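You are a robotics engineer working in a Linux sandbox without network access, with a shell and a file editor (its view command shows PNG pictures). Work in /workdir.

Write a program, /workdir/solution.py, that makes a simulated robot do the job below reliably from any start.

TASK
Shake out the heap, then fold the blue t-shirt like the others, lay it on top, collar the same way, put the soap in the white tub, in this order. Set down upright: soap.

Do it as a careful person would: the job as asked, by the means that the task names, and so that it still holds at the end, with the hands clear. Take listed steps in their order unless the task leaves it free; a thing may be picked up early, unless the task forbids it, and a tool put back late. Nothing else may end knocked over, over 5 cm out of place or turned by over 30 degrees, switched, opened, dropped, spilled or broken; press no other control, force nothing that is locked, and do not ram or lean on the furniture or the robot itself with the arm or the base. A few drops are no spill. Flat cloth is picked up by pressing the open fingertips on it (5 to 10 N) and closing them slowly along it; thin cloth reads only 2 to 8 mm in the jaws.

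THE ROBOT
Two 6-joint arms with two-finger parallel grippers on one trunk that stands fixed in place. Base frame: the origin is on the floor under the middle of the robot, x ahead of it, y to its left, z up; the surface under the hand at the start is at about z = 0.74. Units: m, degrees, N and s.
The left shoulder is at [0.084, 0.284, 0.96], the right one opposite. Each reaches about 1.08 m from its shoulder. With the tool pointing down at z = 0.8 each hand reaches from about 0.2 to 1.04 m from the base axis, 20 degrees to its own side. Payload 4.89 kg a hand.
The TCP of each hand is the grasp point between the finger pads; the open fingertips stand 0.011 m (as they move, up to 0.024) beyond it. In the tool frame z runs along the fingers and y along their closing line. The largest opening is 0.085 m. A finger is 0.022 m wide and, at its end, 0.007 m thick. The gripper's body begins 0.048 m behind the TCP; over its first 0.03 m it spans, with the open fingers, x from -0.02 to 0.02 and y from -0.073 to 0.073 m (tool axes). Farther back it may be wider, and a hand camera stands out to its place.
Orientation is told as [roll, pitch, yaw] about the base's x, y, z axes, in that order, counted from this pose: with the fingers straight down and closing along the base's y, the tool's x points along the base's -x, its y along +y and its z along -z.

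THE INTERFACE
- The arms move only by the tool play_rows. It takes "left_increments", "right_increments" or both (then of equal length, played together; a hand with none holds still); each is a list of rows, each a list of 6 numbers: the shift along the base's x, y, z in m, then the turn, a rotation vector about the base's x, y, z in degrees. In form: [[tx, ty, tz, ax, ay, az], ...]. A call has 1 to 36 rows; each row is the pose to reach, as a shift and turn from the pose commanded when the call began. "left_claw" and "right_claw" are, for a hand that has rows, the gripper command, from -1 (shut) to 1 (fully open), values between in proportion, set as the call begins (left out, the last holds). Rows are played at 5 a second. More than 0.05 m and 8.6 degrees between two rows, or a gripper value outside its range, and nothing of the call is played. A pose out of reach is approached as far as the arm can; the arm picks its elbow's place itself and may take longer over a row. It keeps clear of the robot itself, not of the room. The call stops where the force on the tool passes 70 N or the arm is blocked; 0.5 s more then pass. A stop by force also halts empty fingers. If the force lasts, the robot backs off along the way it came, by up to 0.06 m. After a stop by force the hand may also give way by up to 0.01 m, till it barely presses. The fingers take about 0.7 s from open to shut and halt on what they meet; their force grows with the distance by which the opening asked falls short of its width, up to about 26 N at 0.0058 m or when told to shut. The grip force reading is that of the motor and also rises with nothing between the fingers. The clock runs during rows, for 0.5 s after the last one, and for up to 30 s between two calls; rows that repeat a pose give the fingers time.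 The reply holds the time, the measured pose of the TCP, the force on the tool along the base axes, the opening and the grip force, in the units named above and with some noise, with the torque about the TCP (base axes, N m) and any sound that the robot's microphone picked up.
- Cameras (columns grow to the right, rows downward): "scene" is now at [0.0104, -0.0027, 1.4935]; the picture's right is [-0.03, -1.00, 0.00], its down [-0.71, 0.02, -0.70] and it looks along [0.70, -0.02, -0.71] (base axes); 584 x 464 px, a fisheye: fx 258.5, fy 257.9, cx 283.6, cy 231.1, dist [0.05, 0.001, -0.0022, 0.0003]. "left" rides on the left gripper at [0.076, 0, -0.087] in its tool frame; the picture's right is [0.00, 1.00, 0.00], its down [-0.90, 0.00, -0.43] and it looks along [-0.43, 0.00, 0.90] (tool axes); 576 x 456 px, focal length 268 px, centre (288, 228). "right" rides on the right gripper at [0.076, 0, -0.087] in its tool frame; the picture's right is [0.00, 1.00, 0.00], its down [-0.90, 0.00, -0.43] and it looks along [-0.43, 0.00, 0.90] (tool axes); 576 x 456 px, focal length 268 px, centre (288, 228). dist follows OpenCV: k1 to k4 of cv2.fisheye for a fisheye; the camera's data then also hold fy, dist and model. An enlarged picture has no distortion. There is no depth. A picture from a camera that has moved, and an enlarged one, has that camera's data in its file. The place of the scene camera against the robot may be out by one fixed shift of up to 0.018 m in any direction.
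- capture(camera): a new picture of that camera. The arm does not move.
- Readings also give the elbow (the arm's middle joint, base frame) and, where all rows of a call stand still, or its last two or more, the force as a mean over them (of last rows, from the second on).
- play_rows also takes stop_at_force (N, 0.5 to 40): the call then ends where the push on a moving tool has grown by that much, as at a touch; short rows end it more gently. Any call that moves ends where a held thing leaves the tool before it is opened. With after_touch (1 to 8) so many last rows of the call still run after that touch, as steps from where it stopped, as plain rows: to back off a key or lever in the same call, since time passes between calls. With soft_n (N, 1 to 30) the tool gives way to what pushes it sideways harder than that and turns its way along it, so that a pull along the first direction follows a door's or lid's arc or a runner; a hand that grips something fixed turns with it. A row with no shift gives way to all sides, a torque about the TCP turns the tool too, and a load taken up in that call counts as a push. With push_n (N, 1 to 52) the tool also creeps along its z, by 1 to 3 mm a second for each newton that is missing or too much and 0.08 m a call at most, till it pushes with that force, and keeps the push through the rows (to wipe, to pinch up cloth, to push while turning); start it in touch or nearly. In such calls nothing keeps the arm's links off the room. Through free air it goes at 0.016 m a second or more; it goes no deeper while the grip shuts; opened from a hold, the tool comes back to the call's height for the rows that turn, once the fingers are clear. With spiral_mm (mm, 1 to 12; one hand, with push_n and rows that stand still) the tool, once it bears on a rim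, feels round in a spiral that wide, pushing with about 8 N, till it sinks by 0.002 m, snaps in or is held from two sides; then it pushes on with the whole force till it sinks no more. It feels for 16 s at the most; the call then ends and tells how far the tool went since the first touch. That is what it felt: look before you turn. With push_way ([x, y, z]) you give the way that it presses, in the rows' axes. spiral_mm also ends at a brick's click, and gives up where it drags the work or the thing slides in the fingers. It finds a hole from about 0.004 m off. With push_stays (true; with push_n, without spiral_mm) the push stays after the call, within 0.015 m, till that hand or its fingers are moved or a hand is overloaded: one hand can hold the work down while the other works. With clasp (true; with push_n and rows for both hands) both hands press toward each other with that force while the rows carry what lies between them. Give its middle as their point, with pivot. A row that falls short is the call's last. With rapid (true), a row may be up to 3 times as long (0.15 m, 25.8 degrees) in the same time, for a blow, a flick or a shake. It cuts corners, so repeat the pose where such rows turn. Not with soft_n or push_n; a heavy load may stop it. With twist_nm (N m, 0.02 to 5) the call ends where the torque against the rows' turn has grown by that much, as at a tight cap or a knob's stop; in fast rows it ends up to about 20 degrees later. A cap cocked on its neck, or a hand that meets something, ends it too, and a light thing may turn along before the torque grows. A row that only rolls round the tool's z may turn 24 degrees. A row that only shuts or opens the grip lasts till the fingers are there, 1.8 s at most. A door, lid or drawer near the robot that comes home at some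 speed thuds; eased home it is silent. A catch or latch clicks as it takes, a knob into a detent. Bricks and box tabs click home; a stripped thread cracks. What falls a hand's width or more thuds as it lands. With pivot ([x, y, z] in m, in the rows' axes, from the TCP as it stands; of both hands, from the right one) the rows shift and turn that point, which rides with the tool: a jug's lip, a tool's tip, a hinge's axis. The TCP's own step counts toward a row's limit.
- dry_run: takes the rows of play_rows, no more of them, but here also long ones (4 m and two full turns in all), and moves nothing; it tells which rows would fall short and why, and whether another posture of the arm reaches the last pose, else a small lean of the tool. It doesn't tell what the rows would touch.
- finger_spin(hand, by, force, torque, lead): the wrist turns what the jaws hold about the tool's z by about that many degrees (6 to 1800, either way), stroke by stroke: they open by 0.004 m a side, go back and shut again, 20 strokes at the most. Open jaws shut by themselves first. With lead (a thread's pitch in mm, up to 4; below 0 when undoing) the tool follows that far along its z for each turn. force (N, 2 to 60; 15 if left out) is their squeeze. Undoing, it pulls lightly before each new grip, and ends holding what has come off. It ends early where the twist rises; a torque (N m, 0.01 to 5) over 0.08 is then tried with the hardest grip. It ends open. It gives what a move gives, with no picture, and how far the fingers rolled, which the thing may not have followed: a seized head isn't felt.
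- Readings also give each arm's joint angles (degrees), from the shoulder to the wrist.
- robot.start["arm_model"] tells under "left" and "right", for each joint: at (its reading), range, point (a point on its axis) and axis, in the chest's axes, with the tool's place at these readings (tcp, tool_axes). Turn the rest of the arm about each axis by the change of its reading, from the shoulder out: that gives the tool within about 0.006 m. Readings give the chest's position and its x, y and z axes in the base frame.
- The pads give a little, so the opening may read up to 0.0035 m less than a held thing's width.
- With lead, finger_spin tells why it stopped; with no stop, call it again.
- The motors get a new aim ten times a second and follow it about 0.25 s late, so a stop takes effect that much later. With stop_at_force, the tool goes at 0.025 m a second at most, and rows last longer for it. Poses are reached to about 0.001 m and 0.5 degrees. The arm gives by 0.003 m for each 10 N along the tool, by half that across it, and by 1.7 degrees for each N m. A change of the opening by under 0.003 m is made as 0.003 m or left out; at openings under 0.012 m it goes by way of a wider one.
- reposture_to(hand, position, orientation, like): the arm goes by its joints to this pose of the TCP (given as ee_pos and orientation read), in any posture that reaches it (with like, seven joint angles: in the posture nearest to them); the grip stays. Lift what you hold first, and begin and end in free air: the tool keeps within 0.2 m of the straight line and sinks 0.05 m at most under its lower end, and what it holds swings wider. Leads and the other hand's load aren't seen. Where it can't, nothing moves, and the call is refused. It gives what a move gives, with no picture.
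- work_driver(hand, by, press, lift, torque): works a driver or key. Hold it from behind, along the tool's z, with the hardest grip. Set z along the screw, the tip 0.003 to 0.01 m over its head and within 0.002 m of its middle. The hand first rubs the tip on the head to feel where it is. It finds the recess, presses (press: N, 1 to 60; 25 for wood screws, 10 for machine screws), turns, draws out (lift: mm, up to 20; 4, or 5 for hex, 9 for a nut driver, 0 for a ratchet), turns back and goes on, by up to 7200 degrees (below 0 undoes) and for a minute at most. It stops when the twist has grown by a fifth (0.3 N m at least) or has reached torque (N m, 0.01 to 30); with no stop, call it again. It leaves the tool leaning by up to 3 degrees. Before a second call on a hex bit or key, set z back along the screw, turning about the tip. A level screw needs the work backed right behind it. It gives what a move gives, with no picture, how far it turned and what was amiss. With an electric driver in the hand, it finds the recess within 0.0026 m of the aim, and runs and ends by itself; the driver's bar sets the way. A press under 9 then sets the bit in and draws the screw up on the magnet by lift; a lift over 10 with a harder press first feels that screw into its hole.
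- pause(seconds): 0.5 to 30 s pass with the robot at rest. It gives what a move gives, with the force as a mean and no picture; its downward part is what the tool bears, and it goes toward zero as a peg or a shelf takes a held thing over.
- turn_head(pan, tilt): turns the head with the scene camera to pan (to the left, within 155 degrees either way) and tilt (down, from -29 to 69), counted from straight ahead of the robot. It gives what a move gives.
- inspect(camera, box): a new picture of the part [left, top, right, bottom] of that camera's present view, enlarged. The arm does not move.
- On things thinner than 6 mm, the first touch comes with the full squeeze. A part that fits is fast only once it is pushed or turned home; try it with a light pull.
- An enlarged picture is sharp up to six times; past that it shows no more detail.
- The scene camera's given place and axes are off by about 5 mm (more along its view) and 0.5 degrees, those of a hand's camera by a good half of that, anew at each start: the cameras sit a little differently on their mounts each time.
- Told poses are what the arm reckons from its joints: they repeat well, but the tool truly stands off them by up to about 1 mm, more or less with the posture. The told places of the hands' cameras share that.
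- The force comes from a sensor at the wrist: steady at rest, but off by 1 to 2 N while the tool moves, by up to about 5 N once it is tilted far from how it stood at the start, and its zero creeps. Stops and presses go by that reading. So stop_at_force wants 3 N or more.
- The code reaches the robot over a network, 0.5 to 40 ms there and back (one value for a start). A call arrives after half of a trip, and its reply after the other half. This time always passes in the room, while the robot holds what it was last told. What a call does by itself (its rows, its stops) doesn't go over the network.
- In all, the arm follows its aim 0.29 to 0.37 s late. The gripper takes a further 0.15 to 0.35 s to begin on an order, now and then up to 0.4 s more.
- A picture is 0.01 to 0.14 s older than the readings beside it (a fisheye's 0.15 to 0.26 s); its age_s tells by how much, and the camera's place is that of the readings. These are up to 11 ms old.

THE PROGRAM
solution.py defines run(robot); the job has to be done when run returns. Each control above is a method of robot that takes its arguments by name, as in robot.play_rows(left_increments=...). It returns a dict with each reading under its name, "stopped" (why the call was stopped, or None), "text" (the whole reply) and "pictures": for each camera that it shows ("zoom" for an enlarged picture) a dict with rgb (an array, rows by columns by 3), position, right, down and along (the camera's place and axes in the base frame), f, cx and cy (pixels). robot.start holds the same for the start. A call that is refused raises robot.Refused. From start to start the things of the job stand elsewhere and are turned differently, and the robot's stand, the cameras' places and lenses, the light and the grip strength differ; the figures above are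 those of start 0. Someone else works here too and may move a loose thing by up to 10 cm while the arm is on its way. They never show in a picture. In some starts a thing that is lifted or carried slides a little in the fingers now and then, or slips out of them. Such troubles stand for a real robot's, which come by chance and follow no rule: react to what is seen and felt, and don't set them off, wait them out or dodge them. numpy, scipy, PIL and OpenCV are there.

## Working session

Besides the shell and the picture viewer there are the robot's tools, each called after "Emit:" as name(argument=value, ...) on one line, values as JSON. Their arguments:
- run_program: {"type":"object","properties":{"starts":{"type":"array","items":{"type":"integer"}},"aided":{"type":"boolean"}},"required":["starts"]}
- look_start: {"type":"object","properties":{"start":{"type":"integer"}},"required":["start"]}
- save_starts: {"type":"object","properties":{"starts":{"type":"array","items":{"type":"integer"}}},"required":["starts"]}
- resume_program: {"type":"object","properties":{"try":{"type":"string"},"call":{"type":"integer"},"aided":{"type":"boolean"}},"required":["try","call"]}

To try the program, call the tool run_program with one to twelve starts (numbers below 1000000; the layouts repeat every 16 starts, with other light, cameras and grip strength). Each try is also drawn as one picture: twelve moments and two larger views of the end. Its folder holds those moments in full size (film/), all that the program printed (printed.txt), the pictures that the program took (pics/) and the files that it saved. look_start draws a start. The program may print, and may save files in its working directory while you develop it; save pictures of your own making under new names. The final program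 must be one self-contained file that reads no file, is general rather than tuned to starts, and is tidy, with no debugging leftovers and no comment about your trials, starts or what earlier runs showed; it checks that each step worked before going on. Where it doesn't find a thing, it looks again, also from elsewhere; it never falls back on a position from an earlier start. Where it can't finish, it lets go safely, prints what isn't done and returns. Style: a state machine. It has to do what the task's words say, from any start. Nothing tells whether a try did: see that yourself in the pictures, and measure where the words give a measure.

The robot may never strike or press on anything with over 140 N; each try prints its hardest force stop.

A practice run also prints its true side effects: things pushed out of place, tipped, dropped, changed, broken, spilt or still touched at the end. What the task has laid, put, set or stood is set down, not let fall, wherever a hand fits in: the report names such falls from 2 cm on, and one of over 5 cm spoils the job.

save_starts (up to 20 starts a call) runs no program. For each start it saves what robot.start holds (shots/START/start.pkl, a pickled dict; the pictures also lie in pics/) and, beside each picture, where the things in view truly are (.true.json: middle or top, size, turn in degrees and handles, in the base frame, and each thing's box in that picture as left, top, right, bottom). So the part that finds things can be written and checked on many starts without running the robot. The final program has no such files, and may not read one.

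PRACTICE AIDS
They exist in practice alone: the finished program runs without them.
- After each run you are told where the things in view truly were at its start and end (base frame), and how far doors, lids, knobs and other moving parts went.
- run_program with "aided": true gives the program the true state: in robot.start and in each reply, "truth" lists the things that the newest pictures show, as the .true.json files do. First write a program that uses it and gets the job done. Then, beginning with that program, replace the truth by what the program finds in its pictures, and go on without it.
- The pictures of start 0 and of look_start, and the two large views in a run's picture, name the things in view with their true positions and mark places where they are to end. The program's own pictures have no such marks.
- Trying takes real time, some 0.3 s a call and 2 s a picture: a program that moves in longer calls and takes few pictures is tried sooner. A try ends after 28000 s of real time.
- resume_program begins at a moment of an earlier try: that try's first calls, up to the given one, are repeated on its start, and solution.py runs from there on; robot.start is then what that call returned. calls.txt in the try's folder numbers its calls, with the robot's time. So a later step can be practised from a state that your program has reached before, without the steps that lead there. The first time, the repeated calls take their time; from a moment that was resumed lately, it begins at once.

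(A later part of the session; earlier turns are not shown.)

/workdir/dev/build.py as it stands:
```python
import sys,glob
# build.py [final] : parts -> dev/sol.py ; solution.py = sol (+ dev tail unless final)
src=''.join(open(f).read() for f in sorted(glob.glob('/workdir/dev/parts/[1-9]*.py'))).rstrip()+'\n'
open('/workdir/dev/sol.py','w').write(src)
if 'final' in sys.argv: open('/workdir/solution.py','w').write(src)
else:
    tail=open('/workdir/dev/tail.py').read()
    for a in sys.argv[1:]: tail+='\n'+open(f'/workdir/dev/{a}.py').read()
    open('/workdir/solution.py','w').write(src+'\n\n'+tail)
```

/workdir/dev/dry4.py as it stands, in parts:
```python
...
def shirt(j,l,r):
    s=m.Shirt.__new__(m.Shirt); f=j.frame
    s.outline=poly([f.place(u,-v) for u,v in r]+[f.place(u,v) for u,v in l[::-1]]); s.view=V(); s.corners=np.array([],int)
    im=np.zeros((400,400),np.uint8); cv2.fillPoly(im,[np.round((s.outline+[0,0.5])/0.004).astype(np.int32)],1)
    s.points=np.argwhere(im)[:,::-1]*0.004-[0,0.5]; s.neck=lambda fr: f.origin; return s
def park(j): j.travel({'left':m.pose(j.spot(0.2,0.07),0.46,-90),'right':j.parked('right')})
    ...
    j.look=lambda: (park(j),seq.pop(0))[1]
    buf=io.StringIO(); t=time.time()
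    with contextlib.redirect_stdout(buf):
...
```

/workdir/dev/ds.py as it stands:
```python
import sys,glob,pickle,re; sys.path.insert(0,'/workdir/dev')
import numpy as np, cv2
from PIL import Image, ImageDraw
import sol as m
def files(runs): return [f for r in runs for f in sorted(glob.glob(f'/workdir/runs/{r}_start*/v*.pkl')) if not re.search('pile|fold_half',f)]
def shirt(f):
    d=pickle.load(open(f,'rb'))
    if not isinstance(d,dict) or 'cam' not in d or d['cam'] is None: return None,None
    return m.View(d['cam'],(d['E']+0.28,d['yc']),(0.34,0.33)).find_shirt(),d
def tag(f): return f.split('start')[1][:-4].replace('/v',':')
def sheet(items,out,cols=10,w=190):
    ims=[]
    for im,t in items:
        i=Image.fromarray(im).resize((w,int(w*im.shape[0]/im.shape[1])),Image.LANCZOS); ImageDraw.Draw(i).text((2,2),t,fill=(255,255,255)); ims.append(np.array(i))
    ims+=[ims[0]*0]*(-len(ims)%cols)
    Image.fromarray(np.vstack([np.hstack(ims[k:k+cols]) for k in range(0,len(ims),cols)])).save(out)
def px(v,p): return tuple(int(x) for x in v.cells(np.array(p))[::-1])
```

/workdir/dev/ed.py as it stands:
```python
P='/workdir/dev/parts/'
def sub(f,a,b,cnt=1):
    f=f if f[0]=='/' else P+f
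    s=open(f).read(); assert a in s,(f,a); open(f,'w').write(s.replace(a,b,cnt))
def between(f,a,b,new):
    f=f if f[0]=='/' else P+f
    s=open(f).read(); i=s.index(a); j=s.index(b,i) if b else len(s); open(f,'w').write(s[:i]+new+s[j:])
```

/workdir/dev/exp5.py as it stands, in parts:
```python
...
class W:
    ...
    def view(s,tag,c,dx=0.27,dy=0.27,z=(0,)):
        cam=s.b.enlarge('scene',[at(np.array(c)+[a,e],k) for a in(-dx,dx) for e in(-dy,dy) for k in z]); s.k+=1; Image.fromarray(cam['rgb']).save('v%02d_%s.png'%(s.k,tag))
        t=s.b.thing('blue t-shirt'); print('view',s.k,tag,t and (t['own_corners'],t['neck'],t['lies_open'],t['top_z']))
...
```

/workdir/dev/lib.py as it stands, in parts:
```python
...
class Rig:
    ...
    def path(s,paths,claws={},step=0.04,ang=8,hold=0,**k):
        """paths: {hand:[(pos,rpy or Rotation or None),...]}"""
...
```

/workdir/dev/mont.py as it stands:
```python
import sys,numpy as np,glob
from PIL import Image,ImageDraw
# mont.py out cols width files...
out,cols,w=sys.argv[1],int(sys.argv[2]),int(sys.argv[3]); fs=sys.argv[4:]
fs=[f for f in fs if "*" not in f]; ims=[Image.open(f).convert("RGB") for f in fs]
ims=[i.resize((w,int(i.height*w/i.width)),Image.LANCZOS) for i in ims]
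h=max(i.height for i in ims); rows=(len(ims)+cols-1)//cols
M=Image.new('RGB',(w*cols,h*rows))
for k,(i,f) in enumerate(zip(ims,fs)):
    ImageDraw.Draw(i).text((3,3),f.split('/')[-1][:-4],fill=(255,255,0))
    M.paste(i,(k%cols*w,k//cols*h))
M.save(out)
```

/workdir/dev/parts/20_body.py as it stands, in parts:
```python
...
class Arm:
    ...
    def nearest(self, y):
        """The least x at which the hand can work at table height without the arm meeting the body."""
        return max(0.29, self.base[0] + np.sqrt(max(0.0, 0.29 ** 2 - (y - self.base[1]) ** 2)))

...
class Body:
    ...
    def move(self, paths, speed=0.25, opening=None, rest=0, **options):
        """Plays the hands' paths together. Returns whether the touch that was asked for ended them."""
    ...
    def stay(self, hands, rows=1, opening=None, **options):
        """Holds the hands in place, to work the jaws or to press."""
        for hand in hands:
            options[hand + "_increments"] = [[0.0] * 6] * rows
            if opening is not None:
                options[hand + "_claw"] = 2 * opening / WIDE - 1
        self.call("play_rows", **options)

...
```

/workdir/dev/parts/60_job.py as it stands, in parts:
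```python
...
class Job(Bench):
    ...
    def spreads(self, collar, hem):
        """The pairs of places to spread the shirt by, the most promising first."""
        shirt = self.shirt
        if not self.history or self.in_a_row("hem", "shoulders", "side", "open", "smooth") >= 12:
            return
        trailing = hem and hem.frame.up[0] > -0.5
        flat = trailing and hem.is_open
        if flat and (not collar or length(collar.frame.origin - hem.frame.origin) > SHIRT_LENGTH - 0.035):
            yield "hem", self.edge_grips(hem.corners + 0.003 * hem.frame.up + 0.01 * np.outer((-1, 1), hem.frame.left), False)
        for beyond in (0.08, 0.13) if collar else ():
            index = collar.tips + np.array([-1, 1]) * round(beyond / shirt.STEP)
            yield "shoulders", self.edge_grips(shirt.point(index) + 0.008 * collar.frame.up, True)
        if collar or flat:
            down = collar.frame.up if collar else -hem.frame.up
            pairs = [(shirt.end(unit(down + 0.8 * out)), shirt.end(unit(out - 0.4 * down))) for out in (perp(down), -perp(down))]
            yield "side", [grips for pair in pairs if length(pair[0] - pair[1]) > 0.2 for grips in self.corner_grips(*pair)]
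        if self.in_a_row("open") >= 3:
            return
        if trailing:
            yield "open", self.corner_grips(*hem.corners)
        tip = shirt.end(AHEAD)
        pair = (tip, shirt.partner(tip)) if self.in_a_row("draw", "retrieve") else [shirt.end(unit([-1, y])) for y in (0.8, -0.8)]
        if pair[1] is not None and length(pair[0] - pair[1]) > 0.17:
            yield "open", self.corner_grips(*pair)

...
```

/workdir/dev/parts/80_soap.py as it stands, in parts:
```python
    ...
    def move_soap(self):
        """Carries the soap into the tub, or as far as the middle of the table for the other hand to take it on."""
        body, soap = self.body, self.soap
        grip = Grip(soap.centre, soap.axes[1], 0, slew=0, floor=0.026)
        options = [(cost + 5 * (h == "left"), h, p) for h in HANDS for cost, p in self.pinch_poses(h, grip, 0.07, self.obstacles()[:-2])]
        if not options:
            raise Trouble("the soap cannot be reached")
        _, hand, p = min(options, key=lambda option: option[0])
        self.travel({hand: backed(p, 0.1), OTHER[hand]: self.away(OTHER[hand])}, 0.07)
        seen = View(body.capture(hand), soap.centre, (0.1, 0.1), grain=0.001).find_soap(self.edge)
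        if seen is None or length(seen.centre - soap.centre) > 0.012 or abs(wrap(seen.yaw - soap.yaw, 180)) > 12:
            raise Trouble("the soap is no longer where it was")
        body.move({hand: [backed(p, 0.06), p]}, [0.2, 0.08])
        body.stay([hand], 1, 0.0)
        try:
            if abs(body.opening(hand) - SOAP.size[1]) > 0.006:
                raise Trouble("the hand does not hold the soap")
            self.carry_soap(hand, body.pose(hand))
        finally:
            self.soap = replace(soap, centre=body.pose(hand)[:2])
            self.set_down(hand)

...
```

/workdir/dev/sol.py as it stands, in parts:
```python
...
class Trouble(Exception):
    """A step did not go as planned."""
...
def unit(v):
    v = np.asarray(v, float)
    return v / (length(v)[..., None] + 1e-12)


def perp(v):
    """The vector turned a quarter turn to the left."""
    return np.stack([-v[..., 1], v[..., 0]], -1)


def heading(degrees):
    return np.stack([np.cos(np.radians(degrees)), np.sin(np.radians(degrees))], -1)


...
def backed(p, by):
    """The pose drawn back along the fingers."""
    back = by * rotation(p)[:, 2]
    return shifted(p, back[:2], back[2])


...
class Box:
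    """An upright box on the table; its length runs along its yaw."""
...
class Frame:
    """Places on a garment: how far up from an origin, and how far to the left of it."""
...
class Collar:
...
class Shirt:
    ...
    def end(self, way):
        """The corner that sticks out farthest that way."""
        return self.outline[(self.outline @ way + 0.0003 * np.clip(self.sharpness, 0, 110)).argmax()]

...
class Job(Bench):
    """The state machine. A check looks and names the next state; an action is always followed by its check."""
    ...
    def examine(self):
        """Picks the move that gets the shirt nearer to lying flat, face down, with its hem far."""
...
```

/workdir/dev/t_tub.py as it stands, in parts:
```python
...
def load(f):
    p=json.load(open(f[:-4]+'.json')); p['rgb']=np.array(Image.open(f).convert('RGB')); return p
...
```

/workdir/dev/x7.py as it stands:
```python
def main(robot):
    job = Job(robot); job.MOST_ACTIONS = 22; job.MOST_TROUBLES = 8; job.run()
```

```bash
cd /workdir; ls runs | tail -5; cut -c1-330 runs/035_start60/log.txt;  python3 dev/mont.py dev/v/a.png 4 480 runs/035_start60/v*.png
```

```text
031_start59
031_start60
031_start63
032_start60
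035_start60
  #1 t201 l(0.500 0.350 0.250|-90 -0 0) F0,-0,-1 o85.1 r(0.500 -0.350 0.250|90 0 0) F-0,0,1 o84.7
DRY left 0.0 left hand would fall short: row 24, 25, 26 (row 24: the arm would meet the robot's body; short by 0.004 m and 0.0 degrees; no clear posture reaches the last pose from here)
DRY left 0.1 left hand would fall short: row 24, 25, 26 (row 24: the arm would meet the robot's body; short by 0.004 m and 0.0 degrees; no clear posture reaches the last pose from here)
DRY left 0.15 left hand would fall short: row 24, 25, 26 (row 24: the arm would meet the robot's body; short by 0.004 m and 0.0 degrees; no clear posture reaches the last pose from here)
DRY left 0.2 left hand would fall short: row 23, 24, 25, 26 (row 23: the arm would meet the robot's body; short by 0.009 m and 0.0 degrees; no clear posture reaches the last pose from here)
DRY left 0.25 left hand would fall short: row 18, 19, 20, 21, 22, 23, 24, 25, 26 (row 18: the arm would meet the robot's body; short by 0.011 m and 0.0 degrees; no clear posture reaches the last pose from here)
DRY left 0.3 left hand would fall short: row 15, 16, 17, 18, 19, 20, 21, 22, 23, 24, 25, 26 (row 15: the arm would meet the robot's body; short by 0.013 m and 0.0 degrees; no clear posture reaches the last pose from here)
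DRY left 0.35 left hand would fall short: row 13, 14, 15, 16, 17, 18, 19, 20, 21, 22, 23, 24, 25, 26 (row 13: the arm would meet the robot's body; short by 0.011 m and 0.0 degrees; no clear posture reaches the last pose from here)
DRY left 0.4 left hand would fall short: row 12, 13, 14, 15, 16, 17, 18, 19, 20, 21, 22, 23, 24, 25, 26 (row 12: the arm would meet the robot's body; short by 0.01 m and 0.0 degrees; no clear posture reaches the last pose from here)
DRY right 0.2 right hand would fall short: row 24, 25, 26 (row 24: the arm would meet the robot's body; short by 0.004 m and 0.0 degrees; no clear posture reaches the last pose from here)
DRY right 0.1 right hand would fall short: row 24, 25, 26 (row 24: the arm would meet the robot's body; short by 0.004 m and 0.0 degrees; no clear posture reaches the last pose from here)
DRY right 0.0 right hand would fall short: row 24, 25, 26 (row 24: the arm would meet the robot's body; short by 0.004 m and 0.0 degrees; no clear posture reaches the last pose from here)
DRY right -0.1 right hand would fall short: row 24, 25, 26 (row 24: the arm would meet the robot's body; short by 0.004 m and 0.0 degrees; no clear posture reaches the last pose from here)
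DRY right -0.15 right hand would fall short: row 24, 25, 26 (row 24: the arm would meet the robot's body; short by 0.004 m and 0.0 degrees; no clear posture reaches the last pose from here)
DRY right -0.2 right hand would fall short: row 23, 24, 25, 26 (row 23: the arm would meet the robot's body; short by 0.005 m and 0.0 degrees; no clear posture reaches the last pose from here)
STATE check_strip  t201 real 12 call 1
  #2 t204 l(0.703 0.195 0.460|-90 0 -0) F0,-1,0 o85.1 r(0.726 -0.281 0.420|90 -0 -0) F0,-0,0 o84.7
PIC v01_fold_side call 5 ([[1.018, 0.13, 0.759], [1.015, 0.085, 0.763], [0.631, 0.101, 0.767], [0.629, 0.125, 0.761]], [0.544, 0.109, 0.742], 0.49, 0.775)
  lane 0.125 hem None collar [] print False tub [ 0.727 -0.301] soap [0.902 0.403] open 0.48
SPAN 0.05:(-0.093 0.085) 0.12:(-0.095 0.083) 0.20:(-0.096 0.086) 0.30:(-0.095 0.090) 0.40:(-0.092 0.093) 0.46:(-0.085 0.093) len 0.489
STATE fold_half  t204 real 16 call 5
  see_hem [1.024 0.119] [ 0.009 -0.016]
  #9 t209 l(0.560 0.179 0.011|-90 4 0) F-0,-0,0 o44.4 r(0.563 0.042 0.011|91 4 0) F0,0,1 o44.0
  #10 t211 l(0.562 0.179 0.001|-90 4 0) F-2,0,10 o44.8 r(0.563 0.041 0.001|91 4 0) F0,0,3 o44.0
  #11 t217 l(0.561 0.178 0.003|-89 4 0) F0,0,7 o4.1 r(0.564 0.042 0.003|91 4 0) F1,2,7 o6.7
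  #12 t219 l(0.341 0.176 0.019|-90 4 0) F0,-1,-0 o4.1 r(0.343 0.039 0.018|90 4 0) F1,1,0 o4.4
  see_hem [0.803 0.116] [-0.01  -0.024]
  #15 t224 l(0.754 0.176 0.022|-89 -38 -1) F-0,1,0 o4.1 r(0.755 0.040 0.022|91 -23 11) F-0,1,2 o4.1
  #16 t226 l(0.754 0.176 0.022|-89 -38 -1) F0,1,0 o24.8 r(0.755 0.040 0.022|91 -23 11) F-0,0,1 o25.2
  #17 t227 l(0.804 0.177 0.082|-90 -27 -4) F1,1,-2 o24.8 r(0.805 0.041 0.081|91 -15 16) F-0,0,1 o25.2
STATE check_packet  t227 real 218 call 17
  #18 t230 l(0.703 0.195 0.460|-90 0 0) F-0,-0,-1 o85.1 r(0.726 -0.281 0.420|90 0 -0) F0,0,1 o85.1
PIC v02_fold_half call 21 ([[0.783, 0.124, 0.751], [0.784, 0.071, 0.75], [0.685, 0.072, 0.748], [0.646, 0.168, 0.754]], [0.792, 0.107, 0.749], 0.26, 0.775)
  lane 0.120 hem None collar [] print True tub [ 0.726 -0.301] soap [0.902 0.403] open 0.25
PACKET size [0.232 0.191] model [0.233 0.2  ] out 0.006 fill 0.978 sun [0.143 0.001] offset [-0.018 -0.445] turn -1.5
  #22 t232 l(0.703 0.534 0.459|-90 0 -0) F-0,-1,-0 o85.1 r(0.727 -0.281 0.420|90 -0 0) F-0,1,1 o85.1
  pile [0.673 0.554] (array([0.672, 0.563]), array([0.233, 0.21 , 0.015]), np.float64(5.1))
STATE stack  t232 real 228 call 24
  #25 t235 l(0.752 0.189 0.021|1 0 -10) F-1,-1,-0 o60.3 r(0.752 0.031 0.021|181 9 10) F0,1,1 o60.3
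  #26 t238 l(0.752 0.186 0.000|1 0 -10) F-3,2,8 o60.7 r(0.755 0.035 0.002|181 9 10) F-2,-1,8 o60.7
  #27 t244 l(0.753 0.182 0.006|1 0 -11) F1,-8,11 o7.8 r(0.756 0.040 0.007|181 9 11) F0,10,12 o6.3
  #28 t247 l(0.611 0.179 0.265|1 1 -24) F-2,-8,-1 o7.8 r(0.615 0.035 0.264|181 -1 24) F0,9,1 o5.9
  #29 t252 l(0.707 0.587 0.061|5 2 -25) F-2,-6,0 o7.0 r(0.718 0.444 0.062|185 23 58) F1,7,2 o5.6
  #30 t254 r(0.718 0.443 0.062|185 23 58) F1,1,1 o39.6
  #31 t256 r(0.724 0.391 0.120|185 23 58) F2,1,1 o39.6
  #32 t258 l(0.742 0.641 0.060|5 2 -25) F-3,-1,-0 o7.0
  #33 t259 l(0.742 0.641 0.060|5 2 -25) F-2,-0,-0 o40.0
  #34 t260 l(0.737 0.691 0.120|5 2 -25) F-2,-0,-1 o40.0
STATE check_stack  t260 real 508 call 34
  #35 t264 l(0.702 0.543 0.460|-90 0 -0) F0,-1,0 o85.1 r(0.726 -0.282 0.419|90 -0 -0) F-0,1,0 o84.7
PIC v03_pile call 37 ([[0.777, 0.59, 0.794], [0.784, 0.53, 0.794], [0.677, 0.508, 0.794], [0.633, 0.616, 0.799]], [0.787, 0.575, 0.791], 0.26, 0.822)
PIC v04_pileside call 39 ([[0.777, 0.59, 0.794], [0.784, 0.53, 0.794], [0.677, 0.508, 0.794], [0.633, 0.616, 0.799]], [0.787, 0.575, 0.791], 0.26, 0.822)
PACKET size [0.241 0.198] model [0.233 0.21 ] out 0.009 fill 0.984 sun [0.144 0.003] offset [ 0.001 -0.01 ] turn 2.1
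STATE align  t264 real 521 call 39
  #40 t267 l(0.663 0.635 0.064|7 1 -7) F-0,-0,-0 o55.1 r(0.727 -0.282 0.420|90 0 -0) F0,1,1 o54.8
  #41 t270 l(0.664 0.632 0.046|7 1 -8) F-2,-0,7 o55.5
  #42 t273 l(0.665 0.633 0.053|7 1 -7) F0,-1,10 o7.8
  #43 t275 l(0.665 0.649 0.061|7 1 -7) F-0,-1,0 o7.0
  #44 t276 l(0.665 0.649 0.061|7 1 -7) F-0,-0,0 o40.0
  #45 t278 l(0.660 0.689 0.121|7 1 -7) F-0,-1,-0 o40.0
STATE check_stack  t278 real 650 call 45
  #46 t281 l(0.702 0.543 0.460|-90 0 0) F-1,-0,0 o84.7 r(0.726 -0.282 0.421|90 -0 -0) F0,0,0 o84.7
PIC v05_pile call 48 ([[0.774, 0.606, 0.795], [0.781, 0.541, 0.793], [0.672, 0.522, 0.794], [0.632, 0.643, 0.795]], [0.785, 0.591, 0.791], 0.26, 0.824)
PIC v06_pileside call 50 ([[0.774, 0.606, 0.795], [0.781, 0.541, 0.793], [0.672, 0.522, 0.794], [0.632, 0.643, 0.795]], [0.785, 0.591, 0.791], 0.26, 0.824)
PACKET size [0.239 0.205] model [0.233 0.21 ] out 0.009 fill 0.977 sun [0.143 0.01 ] offset [0.001 0.009] turn -0.6
STATE check_soap  t281 real 658 call 50
  #51 t283 l(0.480 0.700 0.400|-90 -0 -0) F0,-1,0 o84.7 r(0.726 -0.281 0.420|90 -0 -0) F0,-0,0 o84.7
  #53 t286 l(0.843 0.383 0.280|-90 -0 -0) F0,-0,-0 o84.7 r(0.480 -0.701 0.400|90 0 0) F0,-0,0 o84.7
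STATE move_soap  t286 real 664 call 54
  #55 t290 l(0.901 0.401 0.118|87 -0 0) F0,-0,-0 o69.9 r(0.480 -0.699 0.400|90 0 0) F0,0,0 o69.9
  #57 t292 l(0.901 0.400 0.018|87 -0 0) F0,-1,0 o69.9
  #58 t293 l(0.901 0.400 0.018|87 -0 0) F-0,-1,1 o30.0
  #59 t296 l(0.901 0.120 0.036|87 -0 -0) F1,-0,-2 o30.0
  #60 t298 l(0.753 0.120 0.036|87 0 0) F0,-1,-2 o30.0
  #61 t300 l(0.753 0.120 0.014|87 -0 0) F0,-1,1 o30.0 stopped in row 9 (left hand): the force on the tool changed by as much as was asked; the commanded pose now lies on the row's line, as far along as the tool got
  #62 t302 l(0.753 0.120 0.014|87 -0 0) F-0,-1,0 o55.1
  #63 t304 l(0.753 0.120 0.114|87 -0 0) F1,-0,-0 o55.1
STATE check_soap  t304 real 691 call 63
  #64 t307 l(0.479 0.700 0.400|-90 0 -0) F0,-1,0 o85.1 r(0.726 -0.282 0.420|90 0 0) F0,-0,1 o84.7
  #66 t310 l(0.694 0.099 0.281|-90 -0 -0) F0,-0,-0 o85.1 r(0.480 -0.700 0.400|90 0 0) F0,-0,1 o84.7
STATE move_soap  t310 real 703 call 67
  #68 t314 l(0.480 0.701 0.400|-90 0 -0) F0,-1,-0 o69.9 r(0.753 0.120 0.118|88 -0 -0) F0,-0,0 o69.9
  #70 t316 r(0.752 0.120 0.018|87 -0 0) F-0,0,0 o69.9
  #71 t318 r(0.752 0.120 0.018|87 -0 0) F-0,0,1 o0.0
  #72 t319 r(0.752 0.120 0.018|87 -0 0) F-0,0,1 o24.8
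  #73 t321 r(0.752 0.120 0.117|87 0 0) F-0,0,0 o24.8
move_soap: the hand does not hold the soap
STATE check_soap  t321 real 717 call 73
  #74 t324 l(0.480 0.700 0.400|-90 0 -0) F0,-1,-1 o85.1 r(0.727 -0.284 0.420|90 0 0) F-0,0,0 o85.1
  #76 t327 l(0.692 0.100 0.280|-90 0 0) F-0,0,0 o85.1 r(0.480 -0.700 0.400|90 0 0) F0,0,1 o85.1
STATE move_soap  t327 real 725 call 77
  #78 t330 l(0.480 0.701 0.400|-90 -0 -0) F0,-0,0 o69.9 r(0.664 0.121 0.118|86 -0 -0) F0,0,1 o70.3
  #80 t332 r(0.664 0.119 0.018|86 -0 -0) F0,-0,1 o70.3
  #81 t334 r(0.665 0.119 0.018|86 -0 -0) F0,0,1 o30.0
  #82 t336 r(0.664 -0.045 0.036|86 -0 -0) F1,0,-1 o30.0
  #83 t340 r(0.727 -0.301 0.118|86 -0 -0) F0,1,-0 o30.0
  #84 t344 r(0.726 -0.301 0.037|86 -0 -0) F0,0,-1 o30.0
  #85 t346 r(0.726 -0.301 0.022|86 -0 -0) F0,0,1 o30.0 stopped in row 6 (right hand): the force on the tool changed by as much as was asked; the commanded pose now lies on the row's line, as far along as the tool got
  #86 t347 r(0.726 -0.301 0.022|86 -0 -0) F0,0,1 o55.1
  #87 t349 r(0.726 -0.301 0.122|86 -0 -0) F0,-0,0 o55.1
  #88 t352 l(0.480 0.700 0.400|-90 -0 -0) F-0,-1,-0 o85.1 r(0.480 -0.700 0.400|90 -0 0) F0,-0,0 o85.1
Not done: put the soap in the tub
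END real 766
```

View /workdir/dev/v/a.png

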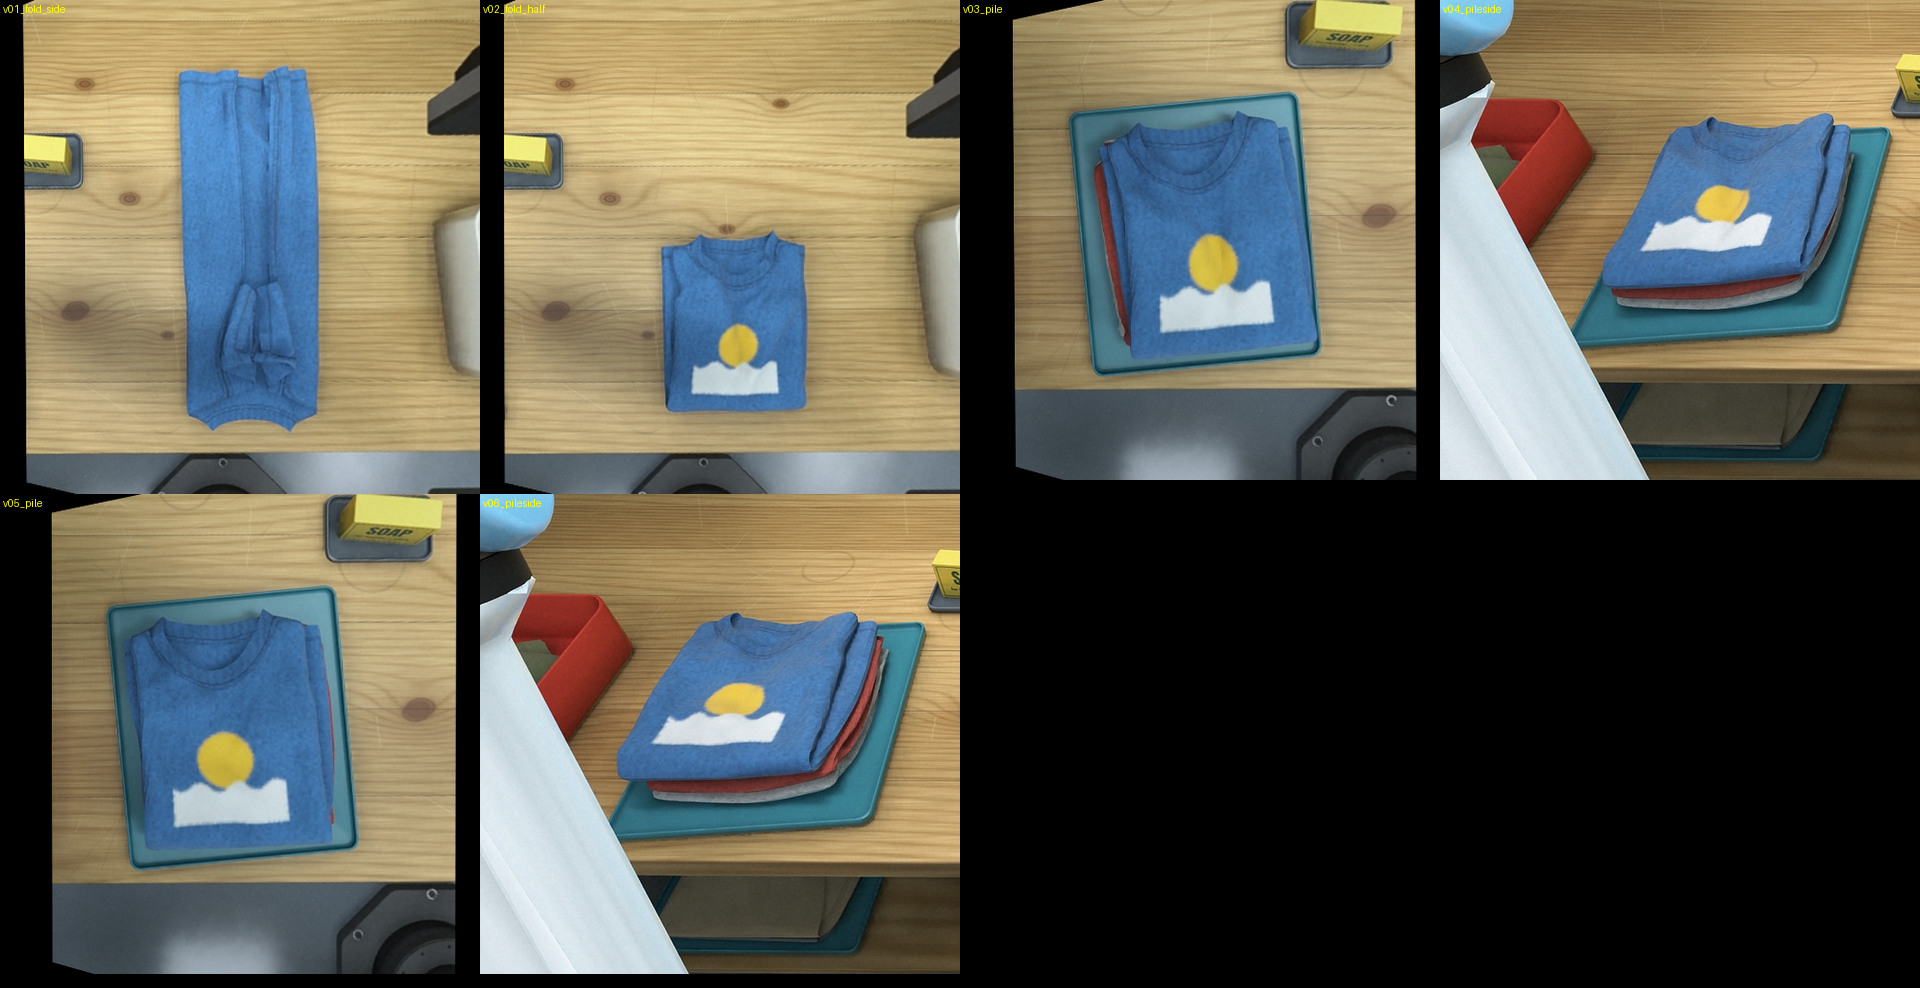

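```bash
cd /workdir; python3 - <<'E'
import sys; sys.path.insert(0,'/workdir/dev')
from ed import *
sub('20_body.py','return max(0.29, self.base[0] + np.sqrt(max(0.0, 0.29 ** 2','return max(0.27, self.base[0] + np.sqrt(max(0.0, 0.31 ** 2')
sub('80_soap.py','''        body.move({hand: [backed(p, 0.06), p]}, [0.2, 0.08])
        body.stay([hand], 1, 0.0)
''','''        body.move({hand: [backed(p, 0.055)]}, 0.2)
        if body.move({hand: [p]}, 0.08, stop_at_force=4):
            body.move({hand: [backed(p, 0.1)]}, 0.12)
            raise Trouble("a finger came down on something")
        body.stay([hand], 1, 0.0)
''')
E
python3 dev/build.py; cat > dev/t_pol.py <<'E'
from ds import *
from multiprocessing import Pool
import time
S=pickle.load(open('/workdir/shots/0/start.pkl','rb'))
class R: start=S
def one(f):
    s,d=shirt(f)
    if s is None: return None
    j=m.Job(R)
    for k,v in d['state'].items(): setattr(j,k,m.Box(**v) if isinstance(v,dict) else m.Frame(*v) if k=='frame' else v)
    j.history=j.history[-1:]
    j.look=lambda: s; t=time.time()
    st=j.examine(); t=time.time()-t; name=j.move if st==j.spread else st.__name__; im=s.view.rgb.copy()
    if st==j.spread:
        for h,p in j.plan.items():
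            c=(255,0,0) if h=='left' else (0,255,0); w=m.heading(p[3]+90)*0.02
            cv2.line(im,px(s.view,p[:2]-w),px(s.view,p[:2]+w),c,8); cv2.line(im,px(s.view,p[:2]),px(s.view,p[:2]-p[4:]*0.003),c,2)
    return im,'%s>%s'%(tag(f),name.upper()),t
if __name__=='__main__':
    with Pool(2) as P: R=[r for r in P.map(one,[f for f in files(sys.argv[1:]) if 'fold_side' not in f and 'heap' not in f]) if r]
    print(len(R),'cpu',np.percentile([r[2] for r in R],[50,90,100]))
    for k,n in enumerate('ab'): 
        if R[k*100:]: sheet([r[:2] for r in R[k*100:k*100+100]],f'/workdir/dev/v/{n}.png')
E
cd dev; python3 t_pol.py 031
```

```text
183 cpu [0.35717082 0.55910125 1.36839342]
```

View /workdir/dev/v/a.png

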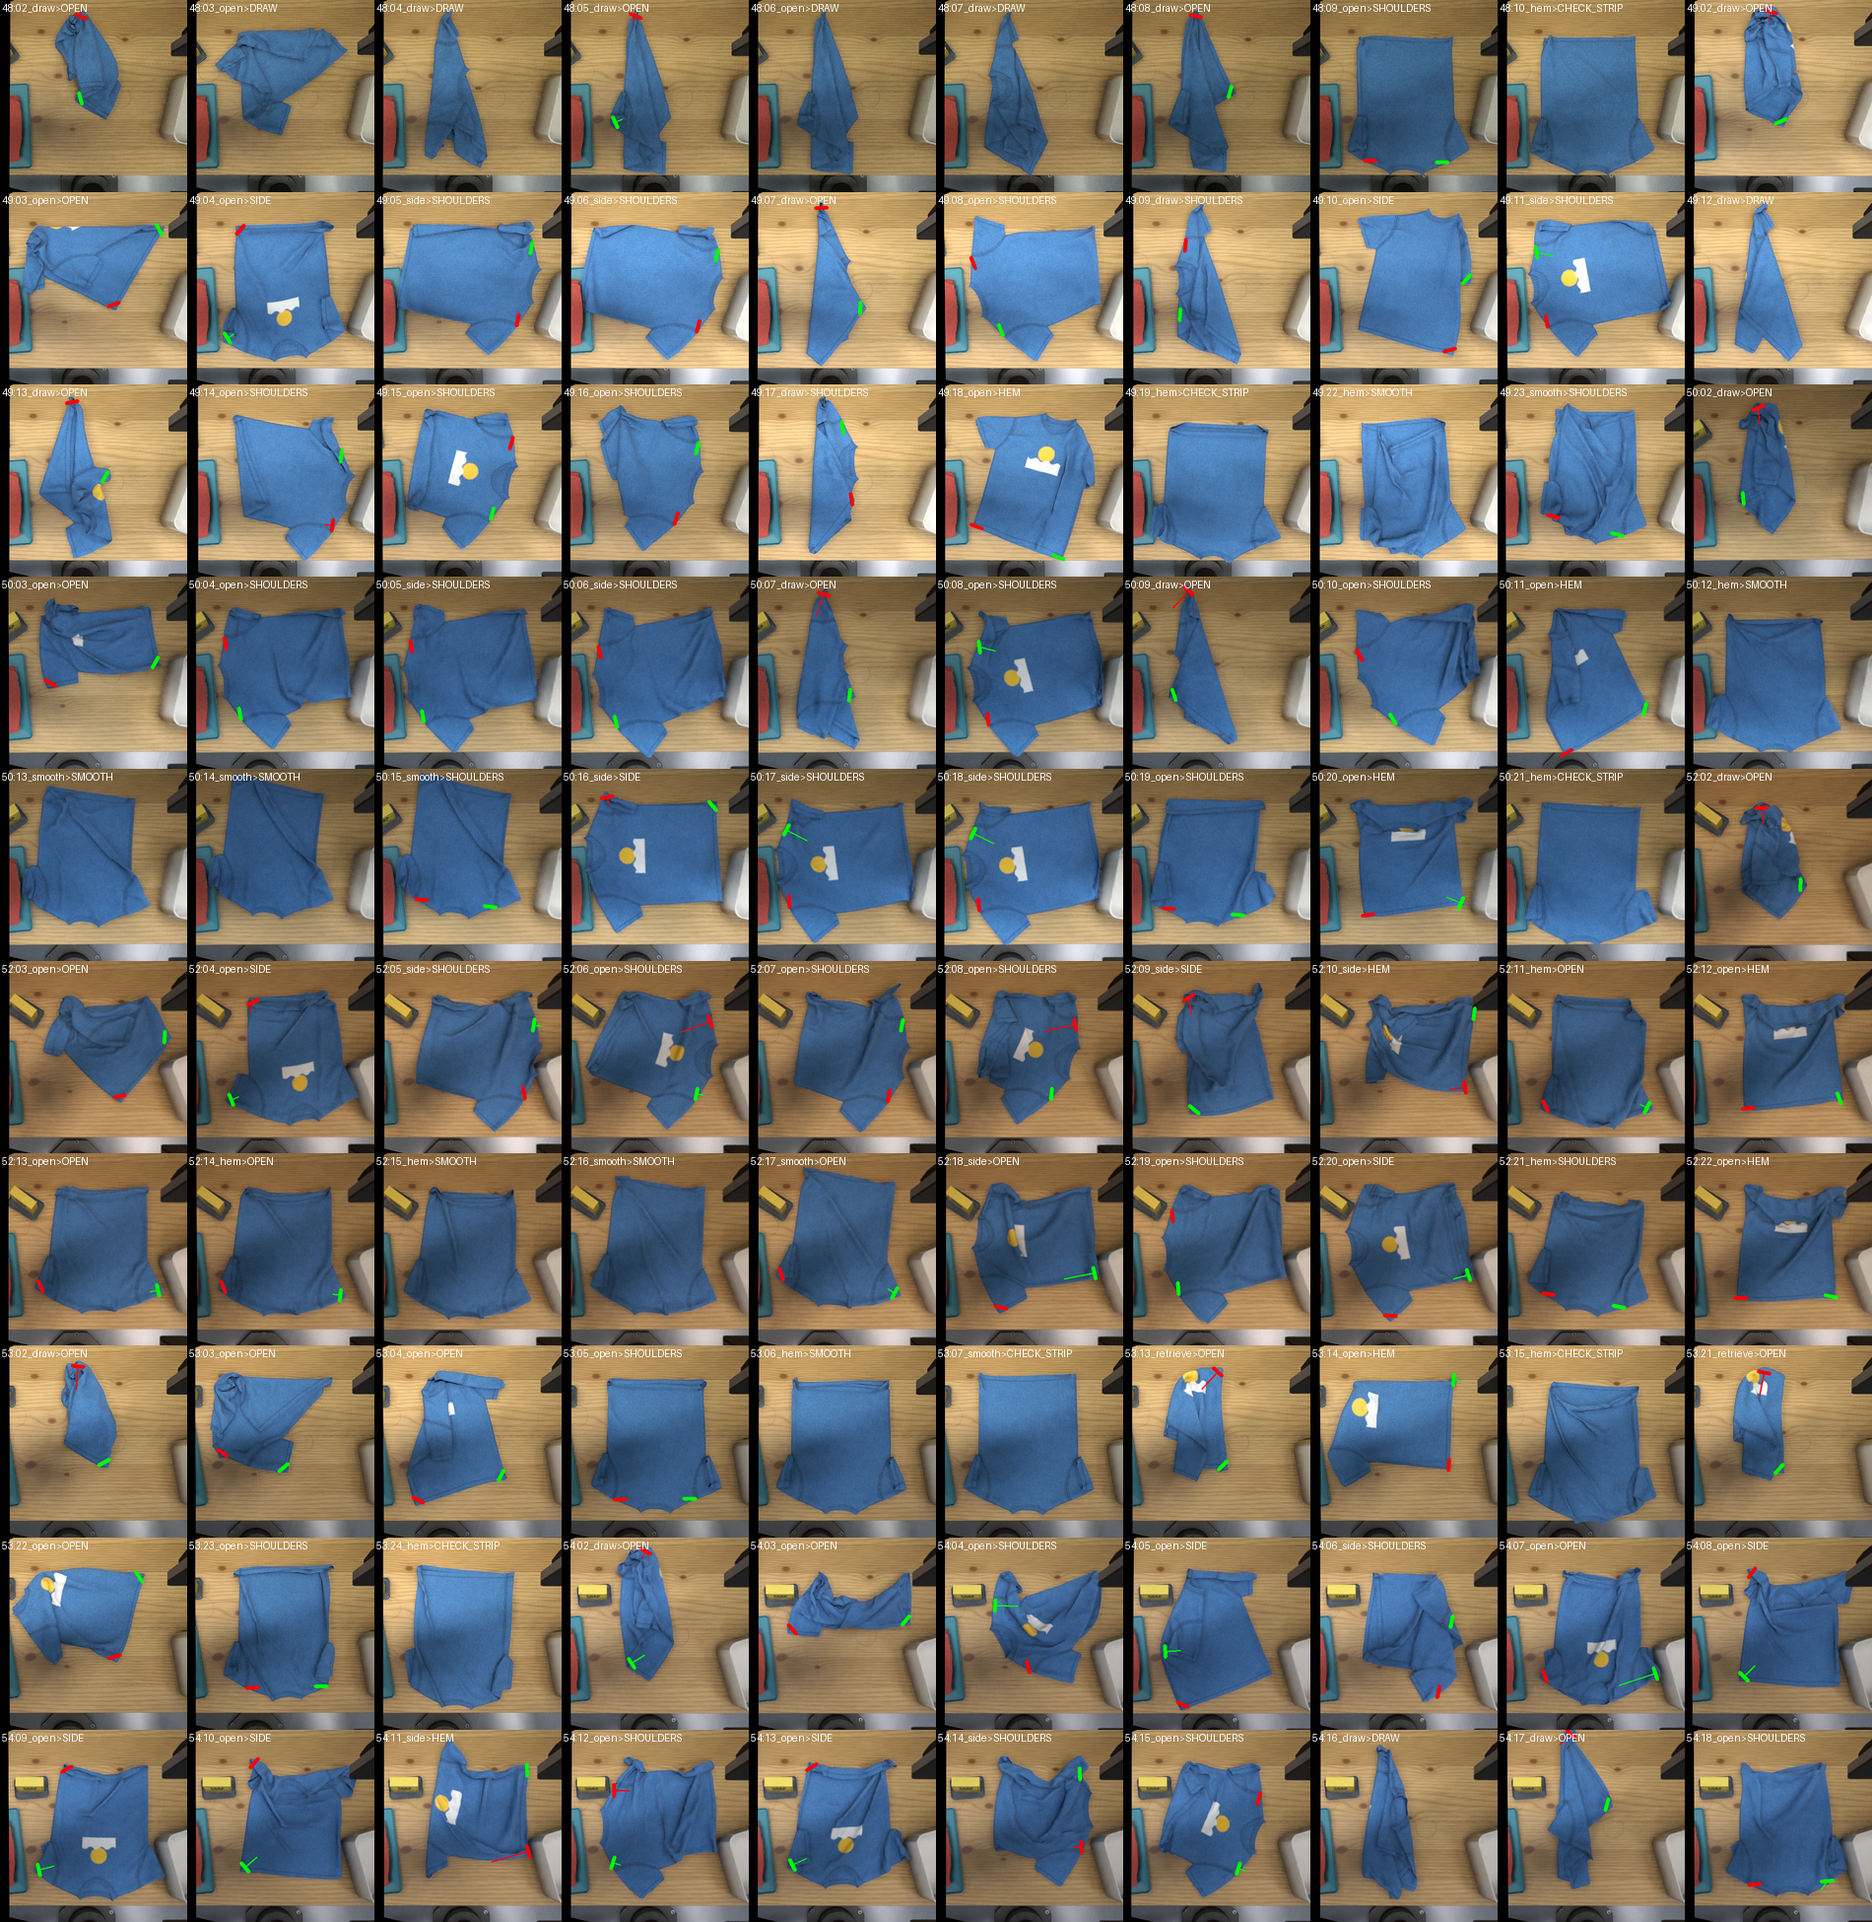

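```bash
cd /workdir; python3 - <<'E'
import sys; sys.path.insert(0,'/workdir/dev')
from ed import *
sub('60_job.py','''            pairs = [(shirt.end(unit(down + 0.8 * out)), shirt.end(unit(out - 0.4 * down))) for out in (perp(down), -perp(down))]
''','''            pairs = [(shirt.end(unit(down + 0.8 * out)), shirt.end(unit(out - 0.4 * down)))
                     for out in (perp(down), -perp(down)) if out[0] < 0.7]
''')
sub('/workdir/dev/x7.py','MOST_ACTIONS = 22','MOST_ACTIONS = 26')
sub('/workdir/dev/dry4.py','s.neck=lambda fr: f.origin','s.collars=lambda shoulder: [m.Collar(None,f)]')
sub('/workdir/dev/dry4.py',"    buf=io.StringIO()","    j.see_hem=lambda p: None\n    buf=io.StringIO()")
E
python3 dev/build.py x7; cd dev; python3 dry4.py 2>&1 | cut -c1-250 | head -60
```

```text
== 0 E0.35 lane 0.17 pile [0.52 0.52] cpu 1.1
STATE smooth|check_strip|fold_side|check_strip|fold_side|check_strip|fold_half|stack|align|align|align|align

== 1 E0.35 lane 0.09 pile [0.55 0.45] cpu 1.0
STATE smooth|check_strip|fold_side|check_strip|fold_side|check_strip|fold_half|stack|align|align|align|align

== 2 E0.45 lane 0.03 pile [0.64 0.38] cpu 0.9
STATE smooth|check_strip|fold_side|check_strip|fold_side|check_strip|fold_half|stack|align|align|align|align

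== 3 E0.50 lane 0.14 pile [0.68 0.56] cpu 2.0
STATE smooth|check_strip|fold_side|check_strip|fold_side|check_strip|fold_half|stack|align|align|align|align

== 4 E0.50 lane 0.04 pile [0.67 0.43] cpu 2.7
STATE smooth|check_strip|fold_side|check_strip|fold_side|check_strip|fold_half|stack|align|align|align|align

== 5 E0.45 lane -0.00 pile [0.63 0.4 ] cpu 1.1
STATE smooth|check_strip|fold_side|check_strip|fold_side|check_strip|fold_half|stack|align|align|align|align

== 6 E0.40 lane 0.14 pile [0.59 0.52] cpu 1.0
STATE smooth|check_strip|fold_side|check_strip|fold_side|check_strip|fold_half|stack|align|align|align|align

== 7 E0.35 lane 0.19 pile [0.54 0.57] cpu 1.0
STATE smooth|check_strip|fold_side|check_strip|fold_side|check_strip|fold_half|stack|align|align|align|align

== 8 E0.35 lane 0.05 pile [0.54 0.43] cpu 1.0
STATE smooth|check_strip|fold_side|check_strip|fold_side|check_strip|fold_half|stack|align|align|align|align

== 9 E0.45 lane 0.08 pile [0.62 0.42] cpu 0.9
STATE smooth|check_strip|fold_side|check_strip|fold_side|check_strip|fold_half|stack|align|align|align|align

== 10 E0.40 lane 0.12 pile [0.57 0.54] cpu 1.0
STATE smooth|check_strip|fold_side|check_strip|fold_side|check_strip|fold_half|stack|align|align|align|align

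== 11 E0.35 lane 0.22 pile [0.55 0.6 ] cpu 0.9
STATE smooth|check_strip|fold_side|check_strip|fold_side|check_strip|fold_half|stack|align|align|align|align

== 12 E0.50 lane 0.12 pile [0.7  0.58] cpu 2.0
STATE smooth|check_strip|fold_side|check_strip|fold_side|check_strip|fold_half|stack|align|align|align|align

== 13 E0.45 lane 0.07 pile [0.62 0.47] cpu 1.0
STATE smooth|check_strip|fold_side|check_strip|fold_side|check_strip|fold_half|stack|align|align|align|align

== 14 E0.50 lane 0.09 pile [0.66 0.47] cpu 2.2
STATE smooth|check_strip|fold_side|check_strip|fold_side|check_strip|fold_half|stack|align|align|align|align

== 15 E0.50 lane 0.02 pile [0.67 0.44] cpu 2.8
STATE smooth|check_strip|fold_side|check_strip|fold_side|check_strip|fold_half|stack|align|align|align|align
```

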